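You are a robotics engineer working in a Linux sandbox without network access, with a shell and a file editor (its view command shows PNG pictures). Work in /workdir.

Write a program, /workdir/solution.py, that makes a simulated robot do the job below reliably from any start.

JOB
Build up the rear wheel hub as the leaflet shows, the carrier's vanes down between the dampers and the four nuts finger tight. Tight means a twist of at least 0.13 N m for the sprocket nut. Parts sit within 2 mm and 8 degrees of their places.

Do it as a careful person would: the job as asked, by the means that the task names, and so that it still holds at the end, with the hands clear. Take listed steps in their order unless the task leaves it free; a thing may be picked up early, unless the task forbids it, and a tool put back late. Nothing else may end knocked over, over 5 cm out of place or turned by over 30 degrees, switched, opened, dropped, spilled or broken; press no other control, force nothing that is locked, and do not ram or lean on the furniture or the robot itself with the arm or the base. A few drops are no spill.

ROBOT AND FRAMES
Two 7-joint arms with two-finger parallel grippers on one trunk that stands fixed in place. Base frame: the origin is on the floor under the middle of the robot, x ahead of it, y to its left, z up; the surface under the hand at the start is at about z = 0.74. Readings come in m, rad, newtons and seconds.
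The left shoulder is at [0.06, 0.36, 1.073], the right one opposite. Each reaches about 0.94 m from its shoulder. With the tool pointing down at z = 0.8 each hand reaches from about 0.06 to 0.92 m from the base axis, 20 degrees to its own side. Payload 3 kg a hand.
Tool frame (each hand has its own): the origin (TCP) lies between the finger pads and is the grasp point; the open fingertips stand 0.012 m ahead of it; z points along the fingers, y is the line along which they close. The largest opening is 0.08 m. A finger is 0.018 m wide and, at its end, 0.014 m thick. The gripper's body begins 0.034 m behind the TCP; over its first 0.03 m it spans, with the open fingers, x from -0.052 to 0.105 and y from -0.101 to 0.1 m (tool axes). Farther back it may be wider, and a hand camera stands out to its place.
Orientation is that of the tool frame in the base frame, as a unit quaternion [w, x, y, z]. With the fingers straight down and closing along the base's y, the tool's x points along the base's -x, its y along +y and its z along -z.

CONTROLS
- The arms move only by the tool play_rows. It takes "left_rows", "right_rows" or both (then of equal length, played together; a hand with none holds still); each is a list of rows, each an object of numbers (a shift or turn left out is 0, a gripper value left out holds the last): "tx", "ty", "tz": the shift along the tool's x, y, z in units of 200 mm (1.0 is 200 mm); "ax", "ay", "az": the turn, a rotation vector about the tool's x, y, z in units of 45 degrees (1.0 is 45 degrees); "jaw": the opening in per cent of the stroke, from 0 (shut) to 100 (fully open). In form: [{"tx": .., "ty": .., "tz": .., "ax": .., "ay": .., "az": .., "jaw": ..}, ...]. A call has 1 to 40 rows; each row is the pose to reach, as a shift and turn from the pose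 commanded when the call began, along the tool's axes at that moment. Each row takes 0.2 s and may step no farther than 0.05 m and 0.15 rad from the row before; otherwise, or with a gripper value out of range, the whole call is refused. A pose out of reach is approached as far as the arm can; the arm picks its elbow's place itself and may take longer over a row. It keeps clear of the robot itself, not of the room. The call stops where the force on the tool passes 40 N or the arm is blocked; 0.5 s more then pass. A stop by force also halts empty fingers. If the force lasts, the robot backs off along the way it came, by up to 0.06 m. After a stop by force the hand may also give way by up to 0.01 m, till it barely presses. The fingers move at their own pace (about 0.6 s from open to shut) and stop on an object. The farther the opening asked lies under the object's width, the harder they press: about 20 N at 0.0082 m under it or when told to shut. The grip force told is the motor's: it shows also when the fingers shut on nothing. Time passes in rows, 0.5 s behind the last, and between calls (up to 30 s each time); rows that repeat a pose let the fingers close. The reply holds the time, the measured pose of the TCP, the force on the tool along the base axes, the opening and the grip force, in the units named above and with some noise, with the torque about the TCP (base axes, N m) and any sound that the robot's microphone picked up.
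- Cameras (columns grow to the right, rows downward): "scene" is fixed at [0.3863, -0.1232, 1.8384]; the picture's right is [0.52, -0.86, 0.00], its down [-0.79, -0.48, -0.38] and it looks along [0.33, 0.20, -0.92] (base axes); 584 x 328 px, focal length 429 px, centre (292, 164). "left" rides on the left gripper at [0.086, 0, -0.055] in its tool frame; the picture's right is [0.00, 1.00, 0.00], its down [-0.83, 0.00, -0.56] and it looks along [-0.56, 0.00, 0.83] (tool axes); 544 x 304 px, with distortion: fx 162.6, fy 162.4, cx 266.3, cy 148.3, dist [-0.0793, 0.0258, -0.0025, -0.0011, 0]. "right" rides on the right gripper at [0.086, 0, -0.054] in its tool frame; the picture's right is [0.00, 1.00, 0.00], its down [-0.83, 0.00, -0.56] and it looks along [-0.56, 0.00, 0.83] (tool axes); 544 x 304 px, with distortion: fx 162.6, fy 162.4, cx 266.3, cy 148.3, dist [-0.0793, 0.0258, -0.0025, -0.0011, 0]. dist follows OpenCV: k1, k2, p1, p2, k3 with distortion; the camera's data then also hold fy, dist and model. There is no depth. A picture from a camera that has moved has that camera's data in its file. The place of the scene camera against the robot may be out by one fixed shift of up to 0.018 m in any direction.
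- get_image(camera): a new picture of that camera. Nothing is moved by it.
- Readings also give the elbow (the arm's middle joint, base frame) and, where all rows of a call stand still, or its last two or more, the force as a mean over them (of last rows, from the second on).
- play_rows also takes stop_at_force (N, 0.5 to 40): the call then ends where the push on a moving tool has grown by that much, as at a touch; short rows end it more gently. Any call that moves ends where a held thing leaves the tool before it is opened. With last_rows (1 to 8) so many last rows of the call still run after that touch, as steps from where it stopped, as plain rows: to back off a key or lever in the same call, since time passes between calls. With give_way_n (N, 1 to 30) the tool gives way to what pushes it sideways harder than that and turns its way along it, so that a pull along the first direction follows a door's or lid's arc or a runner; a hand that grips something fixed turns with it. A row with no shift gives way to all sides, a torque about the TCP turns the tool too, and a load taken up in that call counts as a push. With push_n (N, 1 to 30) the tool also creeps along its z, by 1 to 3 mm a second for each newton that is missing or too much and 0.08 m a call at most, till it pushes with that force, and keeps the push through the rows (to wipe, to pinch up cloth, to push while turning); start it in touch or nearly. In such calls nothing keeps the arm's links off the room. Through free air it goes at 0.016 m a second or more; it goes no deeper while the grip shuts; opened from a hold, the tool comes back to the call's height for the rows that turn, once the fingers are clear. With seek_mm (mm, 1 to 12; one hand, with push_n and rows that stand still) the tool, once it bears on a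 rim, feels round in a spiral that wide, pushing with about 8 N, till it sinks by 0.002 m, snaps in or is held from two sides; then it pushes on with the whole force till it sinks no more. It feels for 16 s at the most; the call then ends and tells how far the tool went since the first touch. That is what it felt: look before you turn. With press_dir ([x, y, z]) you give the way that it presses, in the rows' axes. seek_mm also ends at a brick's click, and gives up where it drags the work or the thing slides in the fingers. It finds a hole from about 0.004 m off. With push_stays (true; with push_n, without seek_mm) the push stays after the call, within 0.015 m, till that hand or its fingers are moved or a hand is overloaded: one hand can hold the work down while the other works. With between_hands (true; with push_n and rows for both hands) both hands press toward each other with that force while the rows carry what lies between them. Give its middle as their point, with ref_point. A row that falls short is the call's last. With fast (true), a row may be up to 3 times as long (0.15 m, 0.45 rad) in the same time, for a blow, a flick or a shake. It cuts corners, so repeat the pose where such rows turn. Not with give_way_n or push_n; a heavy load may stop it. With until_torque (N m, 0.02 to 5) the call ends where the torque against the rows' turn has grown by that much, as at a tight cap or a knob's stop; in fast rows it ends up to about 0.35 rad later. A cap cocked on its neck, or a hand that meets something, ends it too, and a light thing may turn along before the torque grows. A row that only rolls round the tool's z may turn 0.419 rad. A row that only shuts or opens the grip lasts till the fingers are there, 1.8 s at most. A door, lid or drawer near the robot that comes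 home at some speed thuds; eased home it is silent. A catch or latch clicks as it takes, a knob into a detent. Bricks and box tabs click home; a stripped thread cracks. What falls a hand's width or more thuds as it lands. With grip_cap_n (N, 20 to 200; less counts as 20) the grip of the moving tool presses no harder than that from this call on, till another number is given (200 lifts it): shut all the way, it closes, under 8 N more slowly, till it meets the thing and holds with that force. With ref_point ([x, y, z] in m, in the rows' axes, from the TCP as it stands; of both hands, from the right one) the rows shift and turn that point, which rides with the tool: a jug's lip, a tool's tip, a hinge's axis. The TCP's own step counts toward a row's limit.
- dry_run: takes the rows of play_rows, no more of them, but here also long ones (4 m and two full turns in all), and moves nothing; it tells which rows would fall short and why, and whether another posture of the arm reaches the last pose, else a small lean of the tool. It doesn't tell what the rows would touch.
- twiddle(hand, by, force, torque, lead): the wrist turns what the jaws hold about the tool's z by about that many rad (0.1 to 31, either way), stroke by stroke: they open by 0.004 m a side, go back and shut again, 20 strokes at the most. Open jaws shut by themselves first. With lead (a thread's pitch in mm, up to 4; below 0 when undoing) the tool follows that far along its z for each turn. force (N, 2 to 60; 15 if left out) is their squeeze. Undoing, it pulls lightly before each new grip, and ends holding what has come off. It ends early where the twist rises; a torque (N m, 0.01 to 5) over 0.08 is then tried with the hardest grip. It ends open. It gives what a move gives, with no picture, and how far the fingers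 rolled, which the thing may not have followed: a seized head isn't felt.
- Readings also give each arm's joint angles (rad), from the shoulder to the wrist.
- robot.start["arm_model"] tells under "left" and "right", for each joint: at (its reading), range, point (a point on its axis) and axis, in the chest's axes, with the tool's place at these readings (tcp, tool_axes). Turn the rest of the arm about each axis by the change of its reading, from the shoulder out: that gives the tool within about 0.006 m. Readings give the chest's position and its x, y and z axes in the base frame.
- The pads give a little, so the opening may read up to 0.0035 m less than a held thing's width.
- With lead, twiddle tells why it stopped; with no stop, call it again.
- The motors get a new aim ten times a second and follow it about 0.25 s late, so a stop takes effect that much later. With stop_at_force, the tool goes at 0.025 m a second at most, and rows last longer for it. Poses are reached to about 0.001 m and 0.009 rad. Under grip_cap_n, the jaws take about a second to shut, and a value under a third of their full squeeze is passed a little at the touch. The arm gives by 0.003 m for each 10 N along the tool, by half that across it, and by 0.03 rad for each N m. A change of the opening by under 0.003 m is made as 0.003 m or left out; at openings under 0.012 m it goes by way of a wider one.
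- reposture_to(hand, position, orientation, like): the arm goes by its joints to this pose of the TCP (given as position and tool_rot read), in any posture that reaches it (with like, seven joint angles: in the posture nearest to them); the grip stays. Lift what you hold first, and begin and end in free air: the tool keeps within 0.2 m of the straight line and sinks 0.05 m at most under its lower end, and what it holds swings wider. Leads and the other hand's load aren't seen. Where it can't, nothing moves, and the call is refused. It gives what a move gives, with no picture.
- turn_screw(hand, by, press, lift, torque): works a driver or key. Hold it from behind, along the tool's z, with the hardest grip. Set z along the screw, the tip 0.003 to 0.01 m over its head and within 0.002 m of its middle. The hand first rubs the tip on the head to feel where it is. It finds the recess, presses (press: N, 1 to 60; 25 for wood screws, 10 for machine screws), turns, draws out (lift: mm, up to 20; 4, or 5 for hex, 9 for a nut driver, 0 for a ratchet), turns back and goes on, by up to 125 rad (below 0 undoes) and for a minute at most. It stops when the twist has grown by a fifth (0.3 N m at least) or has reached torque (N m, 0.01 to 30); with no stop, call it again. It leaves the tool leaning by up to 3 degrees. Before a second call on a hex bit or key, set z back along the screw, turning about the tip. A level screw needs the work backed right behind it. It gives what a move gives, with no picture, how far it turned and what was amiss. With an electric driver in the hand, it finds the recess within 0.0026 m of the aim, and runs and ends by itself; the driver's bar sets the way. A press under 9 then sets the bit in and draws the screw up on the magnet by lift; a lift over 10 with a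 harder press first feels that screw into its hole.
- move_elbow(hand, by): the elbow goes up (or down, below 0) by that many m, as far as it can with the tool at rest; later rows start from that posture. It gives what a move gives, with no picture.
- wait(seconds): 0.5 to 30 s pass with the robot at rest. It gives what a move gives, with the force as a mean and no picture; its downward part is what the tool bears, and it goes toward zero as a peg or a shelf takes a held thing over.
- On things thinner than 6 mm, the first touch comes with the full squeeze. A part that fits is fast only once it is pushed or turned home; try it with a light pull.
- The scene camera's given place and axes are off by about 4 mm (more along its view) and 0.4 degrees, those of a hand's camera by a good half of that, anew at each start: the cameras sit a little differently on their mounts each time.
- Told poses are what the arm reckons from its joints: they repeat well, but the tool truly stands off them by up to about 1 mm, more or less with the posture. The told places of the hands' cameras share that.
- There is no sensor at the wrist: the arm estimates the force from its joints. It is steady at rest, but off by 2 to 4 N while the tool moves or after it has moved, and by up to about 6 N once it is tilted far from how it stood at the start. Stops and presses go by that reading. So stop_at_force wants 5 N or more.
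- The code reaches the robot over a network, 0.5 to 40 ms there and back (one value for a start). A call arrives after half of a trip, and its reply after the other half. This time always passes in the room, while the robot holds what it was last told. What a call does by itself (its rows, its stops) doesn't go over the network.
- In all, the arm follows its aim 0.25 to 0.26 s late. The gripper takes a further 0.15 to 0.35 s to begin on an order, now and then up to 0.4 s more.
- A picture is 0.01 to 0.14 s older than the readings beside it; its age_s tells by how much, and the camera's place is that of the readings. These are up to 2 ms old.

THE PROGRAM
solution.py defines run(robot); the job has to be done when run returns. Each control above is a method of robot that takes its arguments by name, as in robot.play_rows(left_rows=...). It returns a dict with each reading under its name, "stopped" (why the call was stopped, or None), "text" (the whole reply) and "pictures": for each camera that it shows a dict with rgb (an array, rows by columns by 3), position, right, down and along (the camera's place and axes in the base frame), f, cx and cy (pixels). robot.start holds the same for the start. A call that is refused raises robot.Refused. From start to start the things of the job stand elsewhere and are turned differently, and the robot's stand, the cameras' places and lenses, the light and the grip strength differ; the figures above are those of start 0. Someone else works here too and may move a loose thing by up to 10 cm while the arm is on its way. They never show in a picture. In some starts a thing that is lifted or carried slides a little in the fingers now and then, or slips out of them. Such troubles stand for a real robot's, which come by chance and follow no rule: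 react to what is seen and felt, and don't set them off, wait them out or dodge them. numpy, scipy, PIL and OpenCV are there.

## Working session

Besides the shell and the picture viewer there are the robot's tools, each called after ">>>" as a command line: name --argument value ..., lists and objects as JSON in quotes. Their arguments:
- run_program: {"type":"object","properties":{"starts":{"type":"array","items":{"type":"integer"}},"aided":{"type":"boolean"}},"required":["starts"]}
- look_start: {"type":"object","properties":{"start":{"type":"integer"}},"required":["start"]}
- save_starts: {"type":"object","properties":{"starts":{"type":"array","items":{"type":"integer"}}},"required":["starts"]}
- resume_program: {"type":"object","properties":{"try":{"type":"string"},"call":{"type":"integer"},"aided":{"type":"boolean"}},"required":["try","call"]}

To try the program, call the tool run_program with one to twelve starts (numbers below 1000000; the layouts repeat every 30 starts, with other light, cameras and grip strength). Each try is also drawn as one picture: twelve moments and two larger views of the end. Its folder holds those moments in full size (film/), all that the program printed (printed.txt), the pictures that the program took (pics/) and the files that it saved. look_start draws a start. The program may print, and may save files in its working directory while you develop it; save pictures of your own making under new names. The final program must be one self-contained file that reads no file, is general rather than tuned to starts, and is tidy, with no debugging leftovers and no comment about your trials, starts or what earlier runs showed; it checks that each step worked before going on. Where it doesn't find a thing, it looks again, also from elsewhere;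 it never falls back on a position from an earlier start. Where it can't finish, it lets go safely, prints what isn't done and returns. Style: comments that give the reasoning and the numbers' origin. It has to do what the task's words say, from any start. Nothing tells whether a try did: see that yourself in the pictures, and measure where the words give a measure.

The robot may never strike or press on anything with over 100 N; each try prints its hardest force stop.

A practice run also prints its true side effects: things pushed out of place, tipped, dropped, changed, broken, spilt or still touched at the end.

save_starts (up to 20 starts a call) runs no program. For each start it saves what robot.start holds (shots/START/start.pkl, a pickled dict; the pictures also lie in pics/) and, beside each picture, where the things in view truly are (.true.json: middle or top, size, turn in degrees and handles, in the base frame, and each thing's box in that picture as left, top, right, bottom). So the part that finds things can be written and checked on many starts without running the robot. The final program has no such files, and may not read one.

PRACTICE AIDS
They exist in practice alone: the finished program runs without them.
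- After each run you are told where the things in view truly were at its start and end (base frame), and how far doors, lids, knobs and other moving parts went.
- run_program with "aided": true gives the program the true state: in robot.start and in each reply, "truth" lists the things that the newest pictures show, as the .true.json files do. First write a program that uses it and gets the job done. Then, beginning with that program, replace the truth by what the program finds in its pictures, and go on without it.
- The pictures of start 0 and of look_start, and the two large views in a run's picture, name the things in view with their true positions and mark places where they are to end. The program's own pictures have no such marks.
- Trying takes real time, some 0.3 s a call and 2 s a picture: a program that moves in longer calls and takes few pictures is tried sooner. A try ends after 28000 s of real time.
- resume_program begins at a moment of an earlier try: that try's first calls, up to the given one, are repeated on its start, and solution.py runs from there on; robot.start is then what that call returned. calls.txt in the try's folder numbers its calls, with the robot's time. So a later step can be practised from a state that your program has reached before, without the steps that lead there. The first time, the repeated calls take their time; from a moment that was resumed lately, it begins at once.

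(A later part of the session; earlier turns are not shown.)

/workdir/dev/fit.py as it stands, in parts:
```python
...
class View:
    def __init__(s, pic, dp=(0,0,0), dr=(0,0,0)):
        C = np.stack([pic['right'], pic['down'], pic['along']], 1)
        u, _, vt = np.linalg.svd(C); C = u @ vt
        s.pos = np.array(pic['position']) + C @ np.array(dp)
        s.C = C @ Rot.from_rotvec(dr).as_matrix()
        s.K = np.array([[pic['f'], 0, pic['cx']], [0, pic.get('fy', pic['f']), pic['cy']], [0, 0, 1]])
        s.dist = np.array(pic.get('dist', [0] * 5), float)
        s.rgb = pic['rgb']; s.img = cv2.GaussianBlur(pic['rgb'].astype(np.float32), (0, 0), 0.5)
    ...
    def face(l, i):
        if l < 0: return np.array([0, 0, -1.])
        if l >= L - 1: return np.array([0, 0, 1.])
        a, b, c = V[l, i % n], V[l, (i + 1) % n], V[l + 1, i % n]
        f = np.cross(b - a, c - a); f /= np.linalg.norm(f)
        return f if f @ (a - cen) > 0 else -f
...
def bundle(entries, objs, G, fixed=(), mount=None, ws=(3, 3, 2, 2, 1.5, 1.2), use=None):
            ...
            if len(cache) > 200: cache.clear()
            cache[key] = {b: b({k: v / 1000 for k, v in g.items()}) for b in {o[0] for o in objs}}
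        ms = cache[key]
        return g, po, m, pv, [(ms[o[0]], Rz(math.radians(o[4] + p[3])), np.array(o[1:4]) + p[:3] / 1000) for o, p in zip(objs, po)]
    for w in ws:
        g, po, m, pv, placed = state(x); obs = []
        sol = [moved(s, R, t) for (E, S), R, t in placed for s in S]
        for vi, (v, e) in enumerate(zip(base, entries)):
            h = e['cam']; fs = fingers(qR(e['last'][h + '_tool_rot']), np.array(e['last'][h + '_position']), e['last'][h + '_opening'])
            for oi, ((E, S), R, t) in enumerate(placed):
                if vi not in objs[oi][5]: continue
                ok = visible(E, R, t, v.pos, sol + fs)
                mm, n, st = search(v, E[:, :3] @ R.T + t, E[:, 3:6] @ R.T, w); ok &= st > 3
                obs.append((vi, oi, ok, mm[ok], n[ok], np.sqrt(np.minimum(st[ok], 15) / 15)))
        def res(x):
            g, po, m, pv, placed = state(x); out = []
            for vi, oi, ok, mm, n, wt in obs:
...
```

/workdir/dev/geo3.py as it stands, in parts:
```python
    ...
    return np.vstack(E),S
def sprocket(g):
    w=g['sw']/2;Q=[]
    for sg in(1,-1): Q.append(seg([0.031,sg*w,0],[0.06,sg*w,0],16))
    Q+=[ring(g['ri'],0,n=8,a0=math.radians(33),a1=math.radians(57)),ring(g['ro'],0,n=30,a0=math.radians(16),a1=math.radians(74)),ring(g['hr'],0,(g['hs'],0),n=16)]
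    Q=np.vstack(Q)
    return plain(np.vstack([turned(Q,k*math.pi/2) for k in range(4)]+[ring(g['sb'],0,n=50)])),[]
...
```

View /workdir/tmp/b.png

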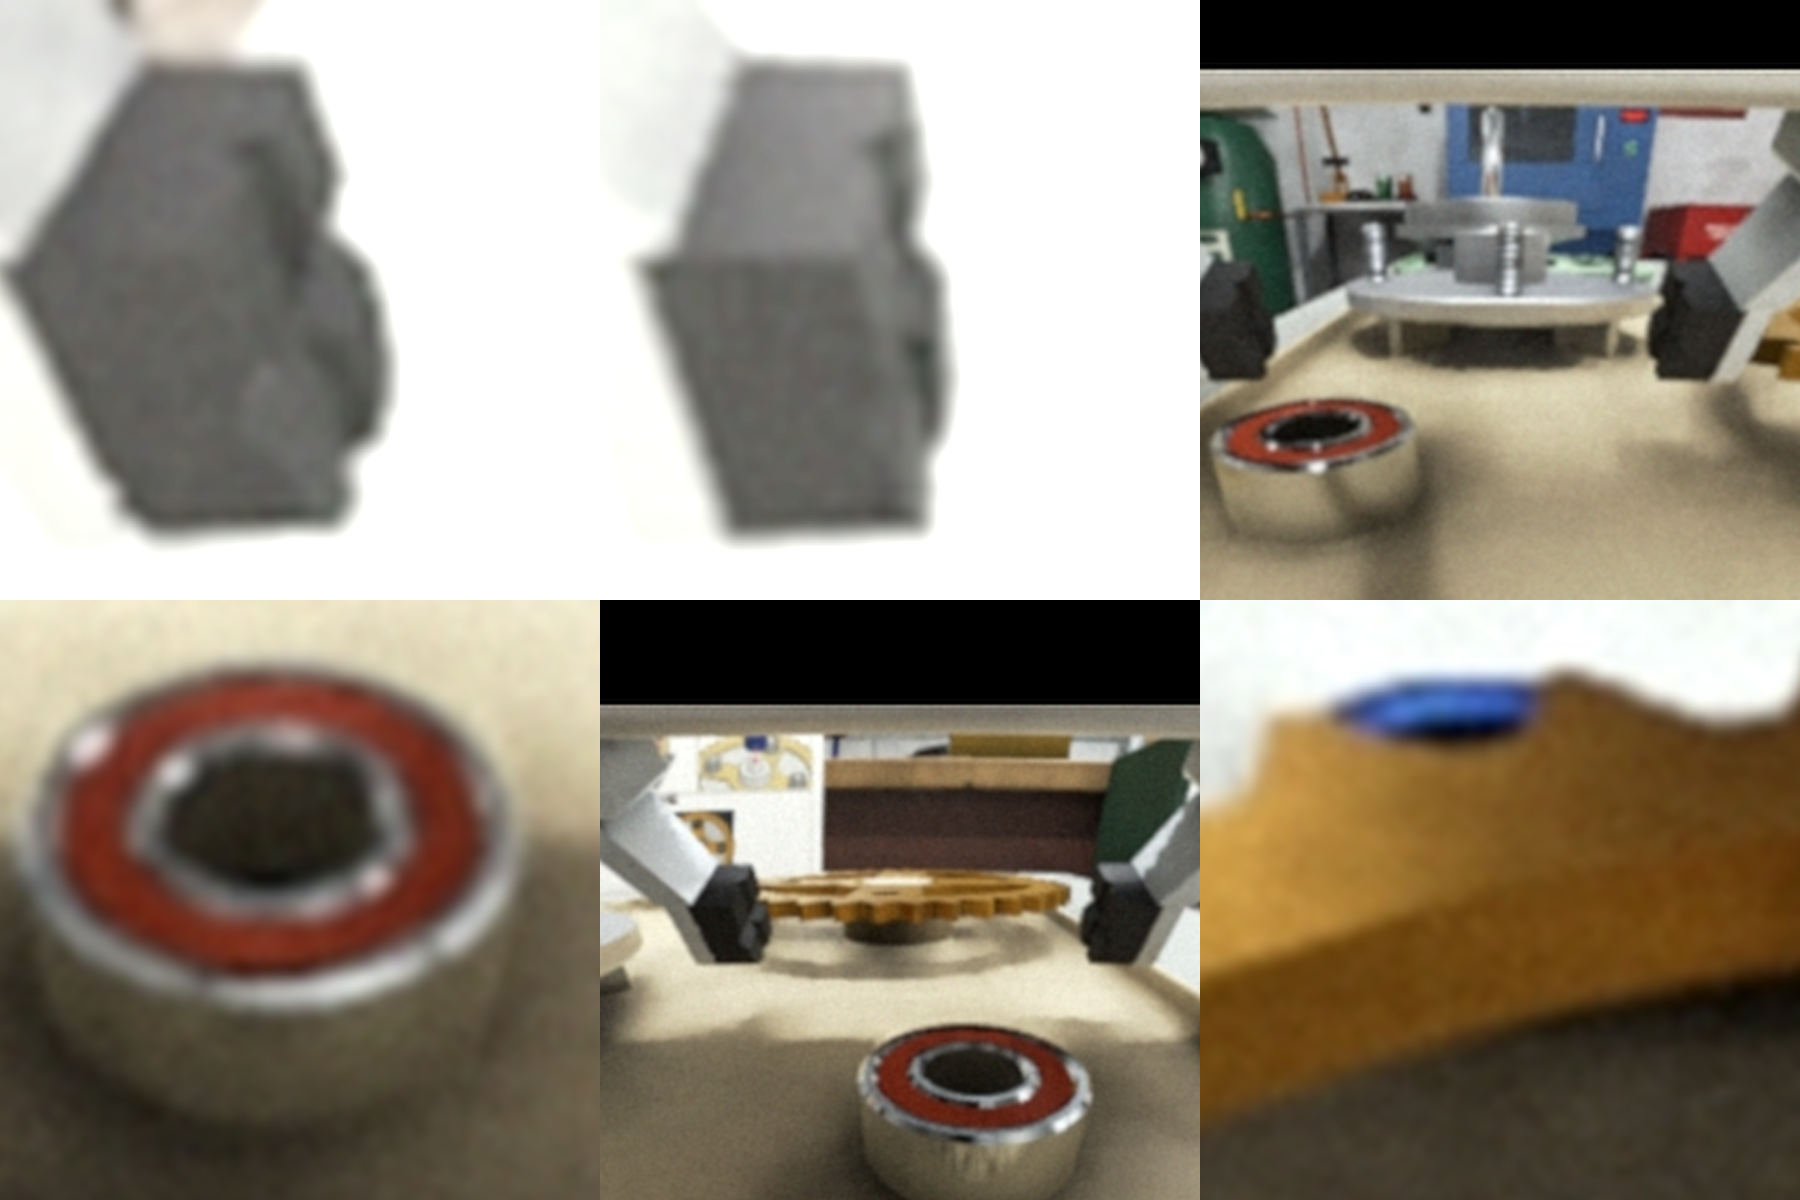

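```bash
mkdir -p /workdir/src /workdir/exp; cd /workdir; cat > src/10_geom.py <<'E'
import math

import cv2
import numpy as np
from scipy.spatial.transform import Rotation

# All lengths are in mm and all angles in degrees; poses are 4 x 4 matrices.

UP = np.array([0.0, 0.0, 1.0])


# ---------------------------------------------------------------- poses

def shift(x=0.0, y=0.0, z=0.0):
    pose = np.eye(4)
    pose[:3, 3] = x, y, z
    return pose


def turn(x=0.0, y=0.0, z=0.0):
    """The pose that turns by this rotation vector."""
    pose = np.eye(4)
    pose[:3, :3] = Rotation.from_rotvec([x, y, z], degrees=True).as_matrix()
    return pose


def upright(position, yaw=0.0):
    return shift(*position) @ turn(z=yaw)


def inverse(pose):
    return np.linalg.inv(pose)


def carry(pose, points):
    return np.asarray(points, float) @ pose[:3, :3].T + pose[:3, 3]


def rotation_vector(pose):
    return Rotation.from_matrix(pose[:3, :3]).as_rotvec(degrees=True)


def yaw_of(pose):
    return math.degrees(math.atan2(pose[1, 0] - pose[0, 1], pose[0, 0] + pose[1, 1]))


def lean_of(pose):
    return math.degrees(math.acos(np.clip(pose[2, 2], -1, 1)))


def nudged(pose, step):
    """The pose shifted by step[:3] and turned about its own origin by step[3:]."""
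    out = turn(*step[3:]) @ pose
    out[:3, 3] = pose[:3, 3] + step[:3]
    return out


def wrapped(angle, period=360.0):
    return (angle + period / 2) % period - period / 2


def heading(angle):
    return np.array([math.cos(math.radians(angle)), math.sin(math.radians(angle)), 0.0])


def apart(a, b):
    """Level distance between two poses."""
    return float(np.linalg.norm(a[:2, 3] - b[:2, 3]))


def unit(v):
    return v / (np.linalg.norm(v, axis=-1, keepdims=True) + 1e-12)
E
cat > src/20_shapes.py <<'E'


# ---------------------------------------------------------------- shapes
# An edge is sampled as rows of (point, direction, normal of the face on its left, normal of
# the face on its right); it is looked for where just one of the two faces is turned to the
# camera. A solid is a convex body, as rows (normal, offset); it hides what lies behind it.

def edge(a, b, left=UP, right=-UP, step=2.0, trim=0.12):
    a, b = np.array(a, float), np.array(b, float)
    count = max(1, round(np.linalg.norm(b - a) / step))
    along = trim + (1 - 2 * trim) * (np.arange(count) + 0.5) / count
    rest = np.tile(np.r_[unit(b - a), left, right], (count, 1))
    return np.hstack([a + along[:, None] * (b - a), rest])


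def circle(radius, count=32, centre=(0, 0), start=0.0):
    return np.array([radius * heading(start + 360 * i / count)[:2] + centre for i in range(count)])


def spun(polygon, angle):
    return np.array(polygon, float) @ turn(z=angle)[:2, :2].T


def line(polygon, z, step=2.0):
    """A closed line on a face that looks up, seen from every side."""
    corners = [np.r_[p, z] for p in polygon]
    return np.vstack([edge(a, b, step=step) for a, b in zip(corners, corners[1:] + corners[:1])])


def ring(radius, z, centre=(0, 0), sense=1):
    """A circle; with sense 1 the part lies inside it, with -1 outside."""
    count = int(np.clip(radius * 3, 20, 150))
    inscribed = radius / math.cos(math.pi / count)
    return line(circle(inscribed, count, centre)[::sense], z, step=99)


def body(*levels, step=2.0):
    """Outline edges and solid of a body through (polygon, z) levels, from the bottom up."""
    corners = np.array([[np.r_[p, z] for p in polygon] for polygon, z in levels])
    ahead = np.roll(corners, -1, axis=1)
    walls = unit(np.cross((ahead - corners)[:-1], corners[1:] - corners[:-1]))
    count = corners.shape[1]
    faces = np.concatenate([[np.tile(-UP, (count, 1))], walls, [np.tile(UP, (count, 1))]])
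    edges = []
    for k in range(len(levels)):
        for i in range(count):
            edges.append(edge(corners[k, i], ahead[k, i], faces[k + 1, i], faces[k, i], step))
            if k:
                edges.append(edge(corners[k - 1, i], corners[k, i], faces[k, i - 1], faces[k, i], step))
    offsets = (walls * corners[:-1]).sum(-1, keepdims=True)
    solid = np.vstack([np.concatenate([walls, offsets], -1).reshape(-1, 4),
                       np.r_[UP, levels[-1][1]], np.r_[-UP, -levels[0][1]]])
    return np.vstack(edges), solid


def block(polygon, bottom, top):
    return body((polygon, bottom), (polygon, top), step=99)[1]


def box(x0, x1, y0, y1):
    return [(x0, y0), (x1, y0), (x1, y1), (x0, y1)]


def carry_edges(pose, edges):
    out = (edges.reshape(-1, 4, 3) @ pose[:3, :3].T).reshape(-1, 12)
    out[:, :3] += pose[:3, 3]
    return out


def carry_solid(pose, solid):
    normals = solid[:, :3] @ pose[:3, :3].T
    return np.column_stack([normals, solid[:, 3] + normals @ pose[:3, 3]])


def fourfold(edges):
    return np.vstack([carry_edges(turn(z=90 * k), np.vstack(edges)) for k in range(4)])


class Shape:
    """What a part looks like. Its origin lies on its axis, in its top face.

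    tone: the mix of red, green and blue in which it is brighter than all around it, or None
    for bare metal, whose edges may go either way. period: the turn after which it looks the same.
    """

    def __init__(self, name, edges, solids, radius, height, tone=None, period=0):
        self.name, self.edges, self.solids = name, np.vstack(edges), solids
        self.radius, self.height, self.tone, self.period = radius, height, tone, period

    def solids_at(self, pose):
        return [carry_solid(pose, solid) for solid in self.solids]


DARK, GOLD, RED, BLUE = (-0.33, -0.34, -0.33), (0.6, 0.3, -0.9), (0.8, -0.8, 0), (-0.7, 0, 0.7)

# The measures below were taken from hand-camera pictures of the parts from many sides.
AXLE_TOP = 59.0         # over the hub's top face
POCKET_RADIUS = 44.0    # middle between a pocket's inner and outer wall
POCKET_DEPTH = 15.0
BORE_DEPTH = 7.0
STUD_RADIUS = 55.0
STUD_HEIGHT = 22.0      # over the carrier's disc
BOSS_HEIGHT = 20.0


def hub_shape():
    """Eight pockets between two octagons, parted by four tall ribs (along x and y) and four low ones."""
    cos, sin = math.cos(math.pi / 8), math.sin(math.pi / 8)
    inner, outer, rib, rim, flange = 29.7, 58.3, 2.5, 66.7, 74.4
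    quarter = []
    for side in (1, -1):
        for z in (0, -POCKET_DEPTH):
            ends = [((wall - rib * sin) / cos, side * rib, z) for wall in (inner, outer)]
            quarter.append(edge(*ends))
            for wall, end in zip((inner, outer), ends):
                quarter.append(edge(end, wall / cos * heading(45 * side) + z * UP))
        for z in (-8.9, -POCKET_DEPTH):
            quarter.append(carry_edges(turn(z=45), edge((34, side * rib, z), (58, side * rib, z))))
    edges = [fourfold(quarter), ring(17.5, 0), ring(17.5, -BORE_DEPTH), ring(rim, 0), ring(flange, -15)]
    solids = [block(circle(flange), -21, -15), block(circle(9, 12), -15, AXLE_TOP + 2)]
    for k in range(8):
        outside = [r * heading(a)[:2] for r, a in ((outer / cos, 0), (rim, 0), (rim, 22.5), (rim, 45), (outer / cos, 45))]
        inside = [r * heading(a)[:2] for r, a in ((17.5, 0), (inner / cos, 0), (inner / cos, 45), (17.5, 45))]
        solids += [block(spun(outside, 45 * k), -15, 0), block(spun(inside, 45 * k), -15, 0),
                   block(spun(box(30, 64, -rib, rib), 45 * k), -15, -8.9 * (k % 2))]
    return Shape('hub', edges, solids, flange, 67.0, period=90)


def damper_shape():
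    """A wedge with its wide side toward +x, chamfered at the top and a little at the foot."""
    def wedge(inset):
        half, narrow, wide = 13.87 - inset, 8.0 - 0.67 * inset, 19.6 - 1.5 * inset
        return [(-half, -narrow), (half, -wide), (half, wide), (-half, narrow)]
    edges, solid = body((wedge(0), -22.7), (wedge(0), -2.5), (wedge(2.1), 0))
    return Shape('damper', [edges], [solid], 24.0, 24.0, DARK, 360)


def nut_shape():
    """17 mm across the flats, which face +y and -y."""
    hexagon = circle(8.5 / math.cos(math.pi / 6), 6)
    edges, solid = body((hexagon, -10.8), (hexagon, 0))
    return Shape('nut', [edges, ring(5.05, 0)], [solid], 9.8, 11.0, period=60)


def washer_shape():
    return Shape('washer', [ring(10.8, 0), ring(5.5, 0)], [block(circle(11), -2.5, 0)], 11.0, 2.5)


def bearing_shape():
    """The races mirror what is around them; only the red seal has dependable edges."""
    edges = [ring(15.5, 0), ring(10.0, 0, sense=-1)]
    return Shape('bearing', edges, [block(circle(17.5), -14, 0)], 17.5, 14.0, RED)


def collar_shape():
    edges, solid = body((circle(13), -14), (circle(13), 0), step=2.6)
    return Shape('collar', [edges], [solid], 13.0, 14.0, BLUE)


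def carrier_shape():
    """Its origin lies in the top of the disc; the studs stand along x and y, the vanes between."""
    edges = [ring(67, 0), ring(20, 0), ring(20, BOSS_HEIGHT), ring(7.8, BOSS_HEIGHT)]
    solids = [block(circle(67, 60), -8, 0)]
    posts = [(20, BOSS_HEIGHT, (0, 0))] + [(5, STUD_HEIGHT, STUD_RADIUS * heading(90 * k)[:2]) for k in range(4)]
    for radius, height, centre in posts:
        outline, solid = body((circle(radius, 24, centre), 0), (circle(radius, 24, centre), height))
        edges.append(outline[abs(outline[:, 5]) > 0.5])
        solids.append(solid)
    edges += [ring(5, STUD_HEIGHT, centre) for _, _, centre in posts[1:]]
    return Shape('carrier', edges, solids, 67.0, 24.0, period=90)


def sprocket_shape():
    """Four spokes along x and y, each with a stud hole, and four windows between them."""
    def cut(polygon):
        """The upper and lower edge of an opening through the plate, its corners given clockwise."""
        out = []
        for a, b in zip(polygon, polygon[1:]):
            wall = np.cross(unit(np.r_[b, 0] - np.r_[a, 0]), UP)
            out += [edge(np.r_[a, 0], np.r_[b, 0], UP, wall), edge(np.r_[a, -6], np.r_[b, -6], wall, -UP)]
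        return np.vstack(out)
    spoke, inner, outer = 14.0, 30.0, 65.0
    near, far = (math.degrees(math.asin(spoke / r)) for r in (inner, outer))
    window = [inner * heading(a)[:2] for a in np.linspace(near, 90 - near, 7)]
    window += [outer * heading(a)[:2] for a in np.linspace(90 - far, far, 30)] + window[:1]
    hole, bore = (list(c[::-1]) + [c[-1]] for c in (circle(5.5, 20, (STUD_RADIUS, 0)), circle(20.3, 60)))
    upper = [e[e[:, 2] == 0] for e in (cut(hole), cut(bore))]
    solids = [block(circle(inner), -6, 0), block(box(-70, 70, -spoke, spoke), -6, 0), block(box(-spoke, spoke, -70, 70), -6, 0)]
    return Shape('sprocket', [fourfold([cut(window), upper[0]]), upper[1]], solids, 84.5, 6.0, GOLD, 90)


HUB, DAMPER, NUT, WASHER = hub_shape(), damper_shape(), nut_shape(), washer_shape()
BEARING, COLLAR, CARRIER, SPROCKET = bearing_shape(), collar_shape(), carrier_shape(), sprocket_shape()
E
cat > src/30_vision.py <<'E'


# ---------------------------------------------------------------- pictures

HAND_ROWS = 18      # the last rows of a hand camera's picture show the hand's own body
EDGE_FULL = 12.0    # grey levels per pixel from which an edge counts in full
EDGE_FAINT = 3.0    # ... and under which it is taken for grain


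class View:
    """One picture of a hand camera, with the camera's pose and the solids that the hand puts in the way."""

    def __init__(self, picture, pose, blinds):
        self.pose, self.blinds = pose, blinds
        self.lens = picture['f'], picture['fy'], picture['cx'], picture['cy']
        self.distortion = picture['dist']
        self.image = cv2.GaussianBlur(picture['rgb'].astype(np.float32), (0, 0), 0.5)

    def project(self, points):
        local = (points - self.pose[:3, 3]) @ self.pose[:3, :3]
        depth = np.maximum(local[..., 2], 1e-3)
        x, y = local[..., 0] / depth, local[..., 1] / depth
        k1, k2, p1, p2, k3 = self.distortion
        r2 = np.minimum(x * x + y * y, 6)   # the polynomial folds back beyond the picture's corners
        gain = 1 + r2 * (k1 + r2 * (k2 + r2 * k3))
        fx, fy, cx, cy = self.lens
        return np.stack([cx + fx * (x * gain + 2 * p1 * x * y + p2 * (r2 + 2 * x * x)),
                         cy + fy * (y * gain + p1 * (r2 + 2 * y * y) + 2 * p2 * x * y)], -1)

    def shows(self, pixels):
        height, width = self.image.shape[:2]
        return ((pixels > 3) & (pixels < (width - 4, height - HAND_ROWS))).all(-1)

    def sample(self, pixels, tone=None):
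        """Colours (or the one tone) at a 2-d array of pixels."""
        pixels = np.clip(pixels, -9, 9999).astype(np.float32)
        colours = cv2.remap(self.image, pixels[..., 0], pixels[..., 1], cv2.INTER_CUBIC, borderMode=cv2.BORDER_REPLICATE)
        return colours if tone is None else colours @ np.float32(tone)[:, None]

    def hidden(self, points, solids):
        """Which points have a solid between them and the camera. Solids are shrunk so as not to hide their own edges."""
        out = np.zeros(len(points), bool)
        sight = self.pose[:3, 3] - points
        for solid in [*solids, *self.blinds]:
            rate = sight @ solid[:, :3].T
            at = (solid[:, 3] - 0.4 - points @ solid[:, :3].T) / np.where(rate == 0, 1e-9, rate)
            out |= np.where(rate < 0, at, 0).max(1).clip(0) < np.where(rate >= 0, at, 1).min(1).clip(max=1)
        return out

    def edges_of(self, shape, pose, others=()):
        """Points of the shape's visible edges, and there the picture's direction into the part."""
        edges = carry_edges(pose, shape.edges)
        sight = self.pose[:3, 3] - edges[:, :3]
        left, right = (sight * edges[:, 6:9]).sum(1), (sight * edges[:, 9:]).sum(1)
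        keep = (left * right <= 0) & self.shows(self.project(edges[:, :3]))
        keep[keep] = ~self.hidden(edges[keep, :3], [*shape.solids_at(pose), *others])
        points = edges[keep, :3]
        along = unit(self.project(points + 0.1 * edges[keep, 3:6]) - self.project(points))
        return points, np.sign(left[keep, None]) * along[:, ::-1] * (1, -1)

    def slope(self, profiles, tone):
        """Edge strength along profiles of colours that were sampled half a pixel apart."""
        rise = profiles[:, 2:] - profiles[:, :-2]
        return np.linalg.norm(rise, axis=-1) / math.sqrt(3) if tone is None else rise[..., 0]

    def nearest_edges(self, points, inward, tone, reach):
        """For each point, how many pixels inward the picture has an edge, and how strong it is."""
        steps = np.arange(-int(2 * reach) - 2, int(2 * reach) + 3) / 2
        pixels = self.project(points)[:, None] + steps[:, None] * inward[:, None]
        along = 0.7 * inward[:, None, ::-1] * (1, -1)
        slope = self.slope(sum(self.sample(pixels + k * along, tone) for k in (-1, 0, 1)) / 3, tone)
        before, here, after, steps = slope[:, :-2], slope[:, 1:-1], slope[:, 2:], steps[2:-2]
        merit = ((here >= before) & (here > after)) * np.sqrt(here.clip(0)) * np.exp(-0.8 * (steps / reach) ** 2)
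        best = np.arange(len(points)), merit.argmax(1)
        bend = np.minimum(before[best] - 2 * here[best] + after[best], -1e-6)
        between = np.clip(0.25 * (before[best] - after[best]) / bend, -0.25, 0.25)
        return steps[best[1]] + between, here[best] * (merit[best] > 0)


def edge_equations(view, shape, pose, others, reach):
    """Weighted equations 'motion of the points x gradient = offset found' for one view of a shape."""
    points, inward = view.edges_of(shape, pose, others)
    if not len(points):
        return points, points, np.zeros(0), np.zeros(0, bool)
    offset, strength = view.nearest_edges(points, inward, shape.tone, reach)
    pixels = view.project(points)
    gradient = np.stack([((view.project(points + 0.1 * axis) - pixels) * inward).sum(1) * 10 for axis in np.eye(3)], 1)
    clear = strength > EDGE_FAINT
    weight = np.sqrt(clear * np.minimum(strength / EDGE_FULL, 1) / (1 + (offset / (0.25 * reach)) ** 2))
    weight /= 0.7       # pixels; neighbouring points err together, so each counts for less than its own scatter
    return points, gradient * weight[:, None], offset * weight, clear & (abs(offset) < 0.7)


def motion_rows(points, gradient, about):
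    return np.hstack([gradient, np.radians(np.cross(points - about, gradient))])


def refine(shape, pose, views, slack, others=(), expected=None, reaches=(3, 2.5, 2, 2, 1.5, 1.5, 1.2, 1.2)):
    """Fits the shape's edges to the pictures. Returns the pose and the share of its edges that were found.

    slack: how far the pose may plausibly lie from the expected one (x, y, z, and about x, y, z).
    """
    expected = pose if expected is None else expected
    stiffness = np.diag(1 / np.array(slack, float) ** 2)
    for reach in reaches:
        back = np.r_[expected[:3, 3] - pose[:3, 3], rotation_vector(expected @ inverse(pose))]
        normal, pull, found = stiffness.copy(), stiffness @ back, []
        for view in views:
            points, gradient, offset, hits = edge_equations(view, shape, pose, others, reach)
            rows = motion_rows(points, gradient, pose[:3, 3])
            normal += rows.T @ rows
            pull += rows.T @ offset
            found.append(hits)
        pose = nudged(pose, np.linalg.solve(normal, pull))
    found = np.concatenate(found)
    return pose, found.sum() / max(len(found), 20)


def search(shape, pose, views, span, turns=(0,), others=()):
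    """The best of a grid of poses: shifted in the level by up to span, and turned by each of the turns."""
    distance = min(np.linalg.norm(view.pose[:3, 3] - pose[:3, 3]) for view in views)
    pitch = max(1.3 * distance / views[0].lens[0], span / 25)      # a little over a pixel
    steps = np.arange(-int(span / pitch), int(span / pitch) + 1) * pitch
    shifts = np.array([(x, y, 0) for x in steps for y in steps])
    best, best_score = pose, -1.0
    for angle in turns:
        turned, score, count = nudged(pose, [0, 0, 0, 0, 0, angle]), np.zeros(len(shifts)), 0
        for view in views:
            points, inward = view.edges_of(shape, turned, others)
            every = 1 + len(points) // 200
            points, inward = points[::every], inward[::every]
            if len(points):
                pixels = view.project(points + shifts[:, None])
                sides = [view.sample(pixels + k * inward, shape.tone).reshape(pixels[..., 0].size, -1) for k in (-0.7, 0, 0.7)]
                slope = view.slope(np.stack(sides, 1), shape.tone).reshape(pixels.shape[:2])
                score += np.tanh(slope / (2 * EDGE_FULL)).sum(1)
                count += len(points)
        score /= max(count, 20)
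        if score.max() > best_score:
            best, best_score = shift(*shifts[score.argmax()]) @ turned, score.max()
    return best
E
cat > dev/lib.py <<'E'
import glob, pickle, sys, json
for f in sorted(glob.glob('/workdir/src/[1-4]*.py')): exec(compile(open(f).read(), f, 'exec'))
def qR(q): return Rotation.from_quat([q[1], q[2], q[3], q[0]]).as_matrix()
def oldview(e, mount=np.zeros(6)):
    p = e['pic']; T = np.eye(4); C = np.stack([p['right'], p['down'], p['along']], 1)
    T[:3, :3] = Rotation.from_matrix(C).as_matrix(); T[:3, 3] = p['position'] * 1000
    T = T @ shift(*mount[:3]) @ turn(*mount[3:])
    h = e['cam']; tool = np.eye(4); tool[:3, :3] = qR(e['last'][h + '_tool_rot']); tool[:3, 3] = np.array(e['last'][h + '_position']) * 1000
    w = e['last'][h + '_opening'] * 500
    bl = [carry_solid(tool, block(box(-11, 11, *sorted((s * (w - 2), s * (w + 30)))), -40, 13)) for s in (1, -1)]
    v = View(p, T, bl); v.rgb = p['rgb']; return v
def draw(v, shape, pose, others=(), size=500, zoom=None, text=''):
    P, n = v.edges_of(shape, pose, others)
    uv = v.project(P) if len(P) else v.project(pose[None, :3, 3])
    c = (uv.min(0) + uv.max(0)) / 2
    s = zoom or min(10, size / (1.25 * max((uv.max(0) - uv.min(0)).max(), 1)))
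    M = np.float32([[-s, 0, c[0] * s + size / 2], [0, -s, c[1] * s + size / 2]])
    im = cv2.warpAffine(np.clip(v.image, 0, 255).astype(np.uint8), M, (size, size), flags=cv2.INTER_CUBIC)
    if len(P):
        off, st = v.nearest_edges(P, n, shape.tone, 1.2)
        for p, o, t in zip(uv, off, st):
            q = (M[:, :2] @ p + M[:, 2]) * 16
            cv2.circle(im, (int(q[0]), int(q[1])), 18, (0, 255, 255) if abs(o) < 0.7 and t > 3 else (255, 0, 255), -1, cv2.LINE_AA, 4)
    cv2.putText(im, text, (4, 16), 0, 0.5, (255, 255, 0), 1)
    return im
def tile(ims, cols):
    ims = list(ims)
    while len(ims) % cols: ims.append(np.zeros_like(ims[0]))
    return np.vstack([np.hstack(ims[i:i + cols]) for i in range(0, len(ims), cols)])
def show(f, im): cv2.imwrite(f, im[:, :, ::-1])
def fmt(T): return '%s yaw %.2f lean %s' % (np.round(T[:3, 3], 2), yaw_of(T), np.round(np.degrees(T[:2, 2]), 2))
E
cat > dev/t3.py <<'E'
exec(open('/workdir/dev/lib.py').read())
import time
log=pickle.load(open('runs/008_start0/log.pkl','rb'))
ims=[]
S=(10,10,3,1,1,10)
for shape,p,yaw,idx,turns in [(HUB,(680,63,807),1,[0,1,2,3],[0]),(DAMPER,(695,311,768),0,[8,9,12],range(0,360,8)),(NUT,(763,374,755),0,[13,14,15],range(0,60,8)),(WASHER,(825,315,755),0,[15,16,17],[0]),(CARRIER,(676,-152,768),0,[23,24,25,26],range(-6,7,2)),(SPROCKET,(805,-284,770),0,[27,28,29,30],range(-6,7,2)),(BEARING,(635,-308,758),0,[31,32,33],[0]),(COLLAR,(912,-254,754),0,[27],[0])]:
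    for i in idx:
        t=time.time();v=oldview(log[i]);T=search(shape,upright(p,yaw),[v],8,turns);t1=time.time();T2,q=refine(shape,T,[v],S)
        print(shape.name,i,fmt(T),'->',fmt(T2),round(q,2),round(t1-t,2),round(time.time()-t1,2))
    ims.append(draw(v,shape,T2,size=450))
show('tmp/a.png',tile(ims,4))
E
python dev/t3.py
```

```text
hub 0 [680.    64.41 807.  ] yaw 1.00 lean [0. 0.] -> [679.57  61.32 809.29] yaw 0.88 lean [0.33 0.41] 0.72 0.03 0.14
hub 1 [680.    61.59 807.  ] yaw 1.00 lean [0. 0.] -> [678.35  61.22 808.76] yaw 1.06 lean [0.38 0.18] 0.78 0.03 0.16
hub 2 [678.59  61.59 807.  ] yaw 1.00 lean [0. 0.] -> [677.73  61.88 808.47] yaw 1.27 lean [ 0.41 -0.14] 0.86 0.03 0.13
hub 3 [678.59  61.59 807.  ] yaw 1.00 lean [0. 0.] -> [677.63  62.65 808.52] yaw 1.01 lean [ 0.51 -0.31] 0.88 0.02 0.16
damper 8 [693.05 311.98 768.  ] yaw 8.00 lean [0. 0.] -> [694.26 311.69 770.  ] yaw 6.36 lean [-0.04  0.05] 1.0 0.27 0.02
damper 9 [692.09 310.03 768.  ] yaw 8.00 lean [0. 0.] -> [693.79 311.06 770.3 ] yaw 6.89 lean [ 0.21 -0.2 ] 1.0 0.26 0.02
damper 12 [695.   309.06 768.  ] yaw 8.00 lean [0. 0.] -> [694.16 309.49 769.5 ] yaw 6.86 lean [0.28 0.07] 1.0 0.28 0.02
nut 13 [763.   374.99 755.  ] yaw 0.00 lean [0. 0.] -> [762.21 373.84 756.66] yaw -0.03 lean [0.13 0.09] 0.95 0.07 0.02
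nut 14 [760.72 374.   755.  ] yaw 0.00 lean [0. 0.] -> [761.49 374.7  757.18] yaw -0.25 lean [0.06 0.02] 0.97 0.08 0.03
nut 15 [760.58 376.42 755.  ] yaw 0.00 lean [0. 0.] -> [761.19 376.04 755.3 ] yaw 0.16 lean [-0.03 -0.02] 1.0 0.02 0.01
washer 15 [823.4 315.  755. ] yaw 0.00 lean [0. 0.] -> [824.22 314.62 755.97] yaw -0.00 lean [ 0.12 -0.  ] 0.94 0.01 0.02
washer 16 [822.22 315.   755.  ] yaw 0.00 lean [0. 0.] -> [823.65 315.09 756.18] yaw -0.01 lean [0.25 0.12] 0.96 0.01 0.02
washer 17 [823.14 312.21 755.  ] yaw 0.00 lean [0. 0.] -> [823.58 313.32 755.85] yaw 0.01 lean [0.1 0.4] 1.0 0.01 0.02
carrier 23 [ 679.78 -150.74  768.  ] yaw 0.00 lean [0. 0.] -> [ 678.33 -150.34  770.06] yaw -0.37 lean [-0.43 -0.1 ] 0.77 0.08 0.06
carrier 24 [ 677.26 -148.21  768.  ] yaw 0.00 lean [0. 0.] -> [ 677.02 -148.89  770.17] yaw -0.51 lean [-0.15 -0.2 ] 0.7 0.09 0.07
carrier 25 [ 676.   -148.23  768.  ] yaw 0.00 lean [0. 0.] -> [ 675.47 -149.01  769.98] yaw -0.41 lean [ 0.19 -1.06] 0.7 0.1 0.06
carrier 26 [ 673.47 -152.    768.  ] yaw 0.00 lean [0. 0.] -> [ 674.26 -152.05  770.27] yaw -0.49 lean [ 0.24 -0.26] 0.7 0.12 0.08
sprocket 27 [ 801.75 -284.    770.  ] yaw 0.00 lean [0. 0.] -> [ 803.53 -284.04  772.97] yaw -0.53 lean [-0.13 -0.03] 0.58 0.11 0.05
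sprocket 28 [ 801.74 -280.74  770.  ] yaw 0.00 lean [0. 0.] -> [ 802.45 -282.02  772.14] yaw -0.28 lean [0.34 0.3 ] 0.52 0.12 0.05
sprocket 29 [ 803.92 -278.58  770.  ] yaw 0.00 lean [0. 0.] -> [ 804.2  -280.23  772.36] yaw -0.29 lean [ 0.26 -0.61] 0.48 0.1 0.05
sprocket 30 [ 807.16 -279.67  770.  ] yaw 0.00 lean [0. 0.] -> [ 806.64 -280.2   772.03] yaw -0.40 lean [-0.02  0.02] 0.49 0.12 0.05
bearing 31 [ 640.69 -306.1   758.  ] yaw 0.00 lean [0. 0.] -> [ 641.05 -305.73  757.87] yaw 0.04 lean [-0.25  0.13] 0.66 0.01 0.02
bearing 32 [ 634.05 -302.29  758.  ] yaw 0.00 lean [0. 0.] -> [ 634.52 -302.59  758.59] yaw 0.00 lean [ 0.01 -0.26] 0.91 0.02 0.03
bearing 33 [ 630.26 -304.2   758.  ] yaw 0.00 lean [0. 0.] -> [ 631.57 -304.93  759.43] yaw 0.05 lean [ 0.44 -0.03] 0.97 0.02 0.03
collar 27 [ 914.02 -250.96  754.  ] yaw 0.00 lean [0. 0.] -> [ 913.52 -250.07  754.24] yaw -2.31 lean [ 0.05 -0.05] 0.65 0.01 0.02
```

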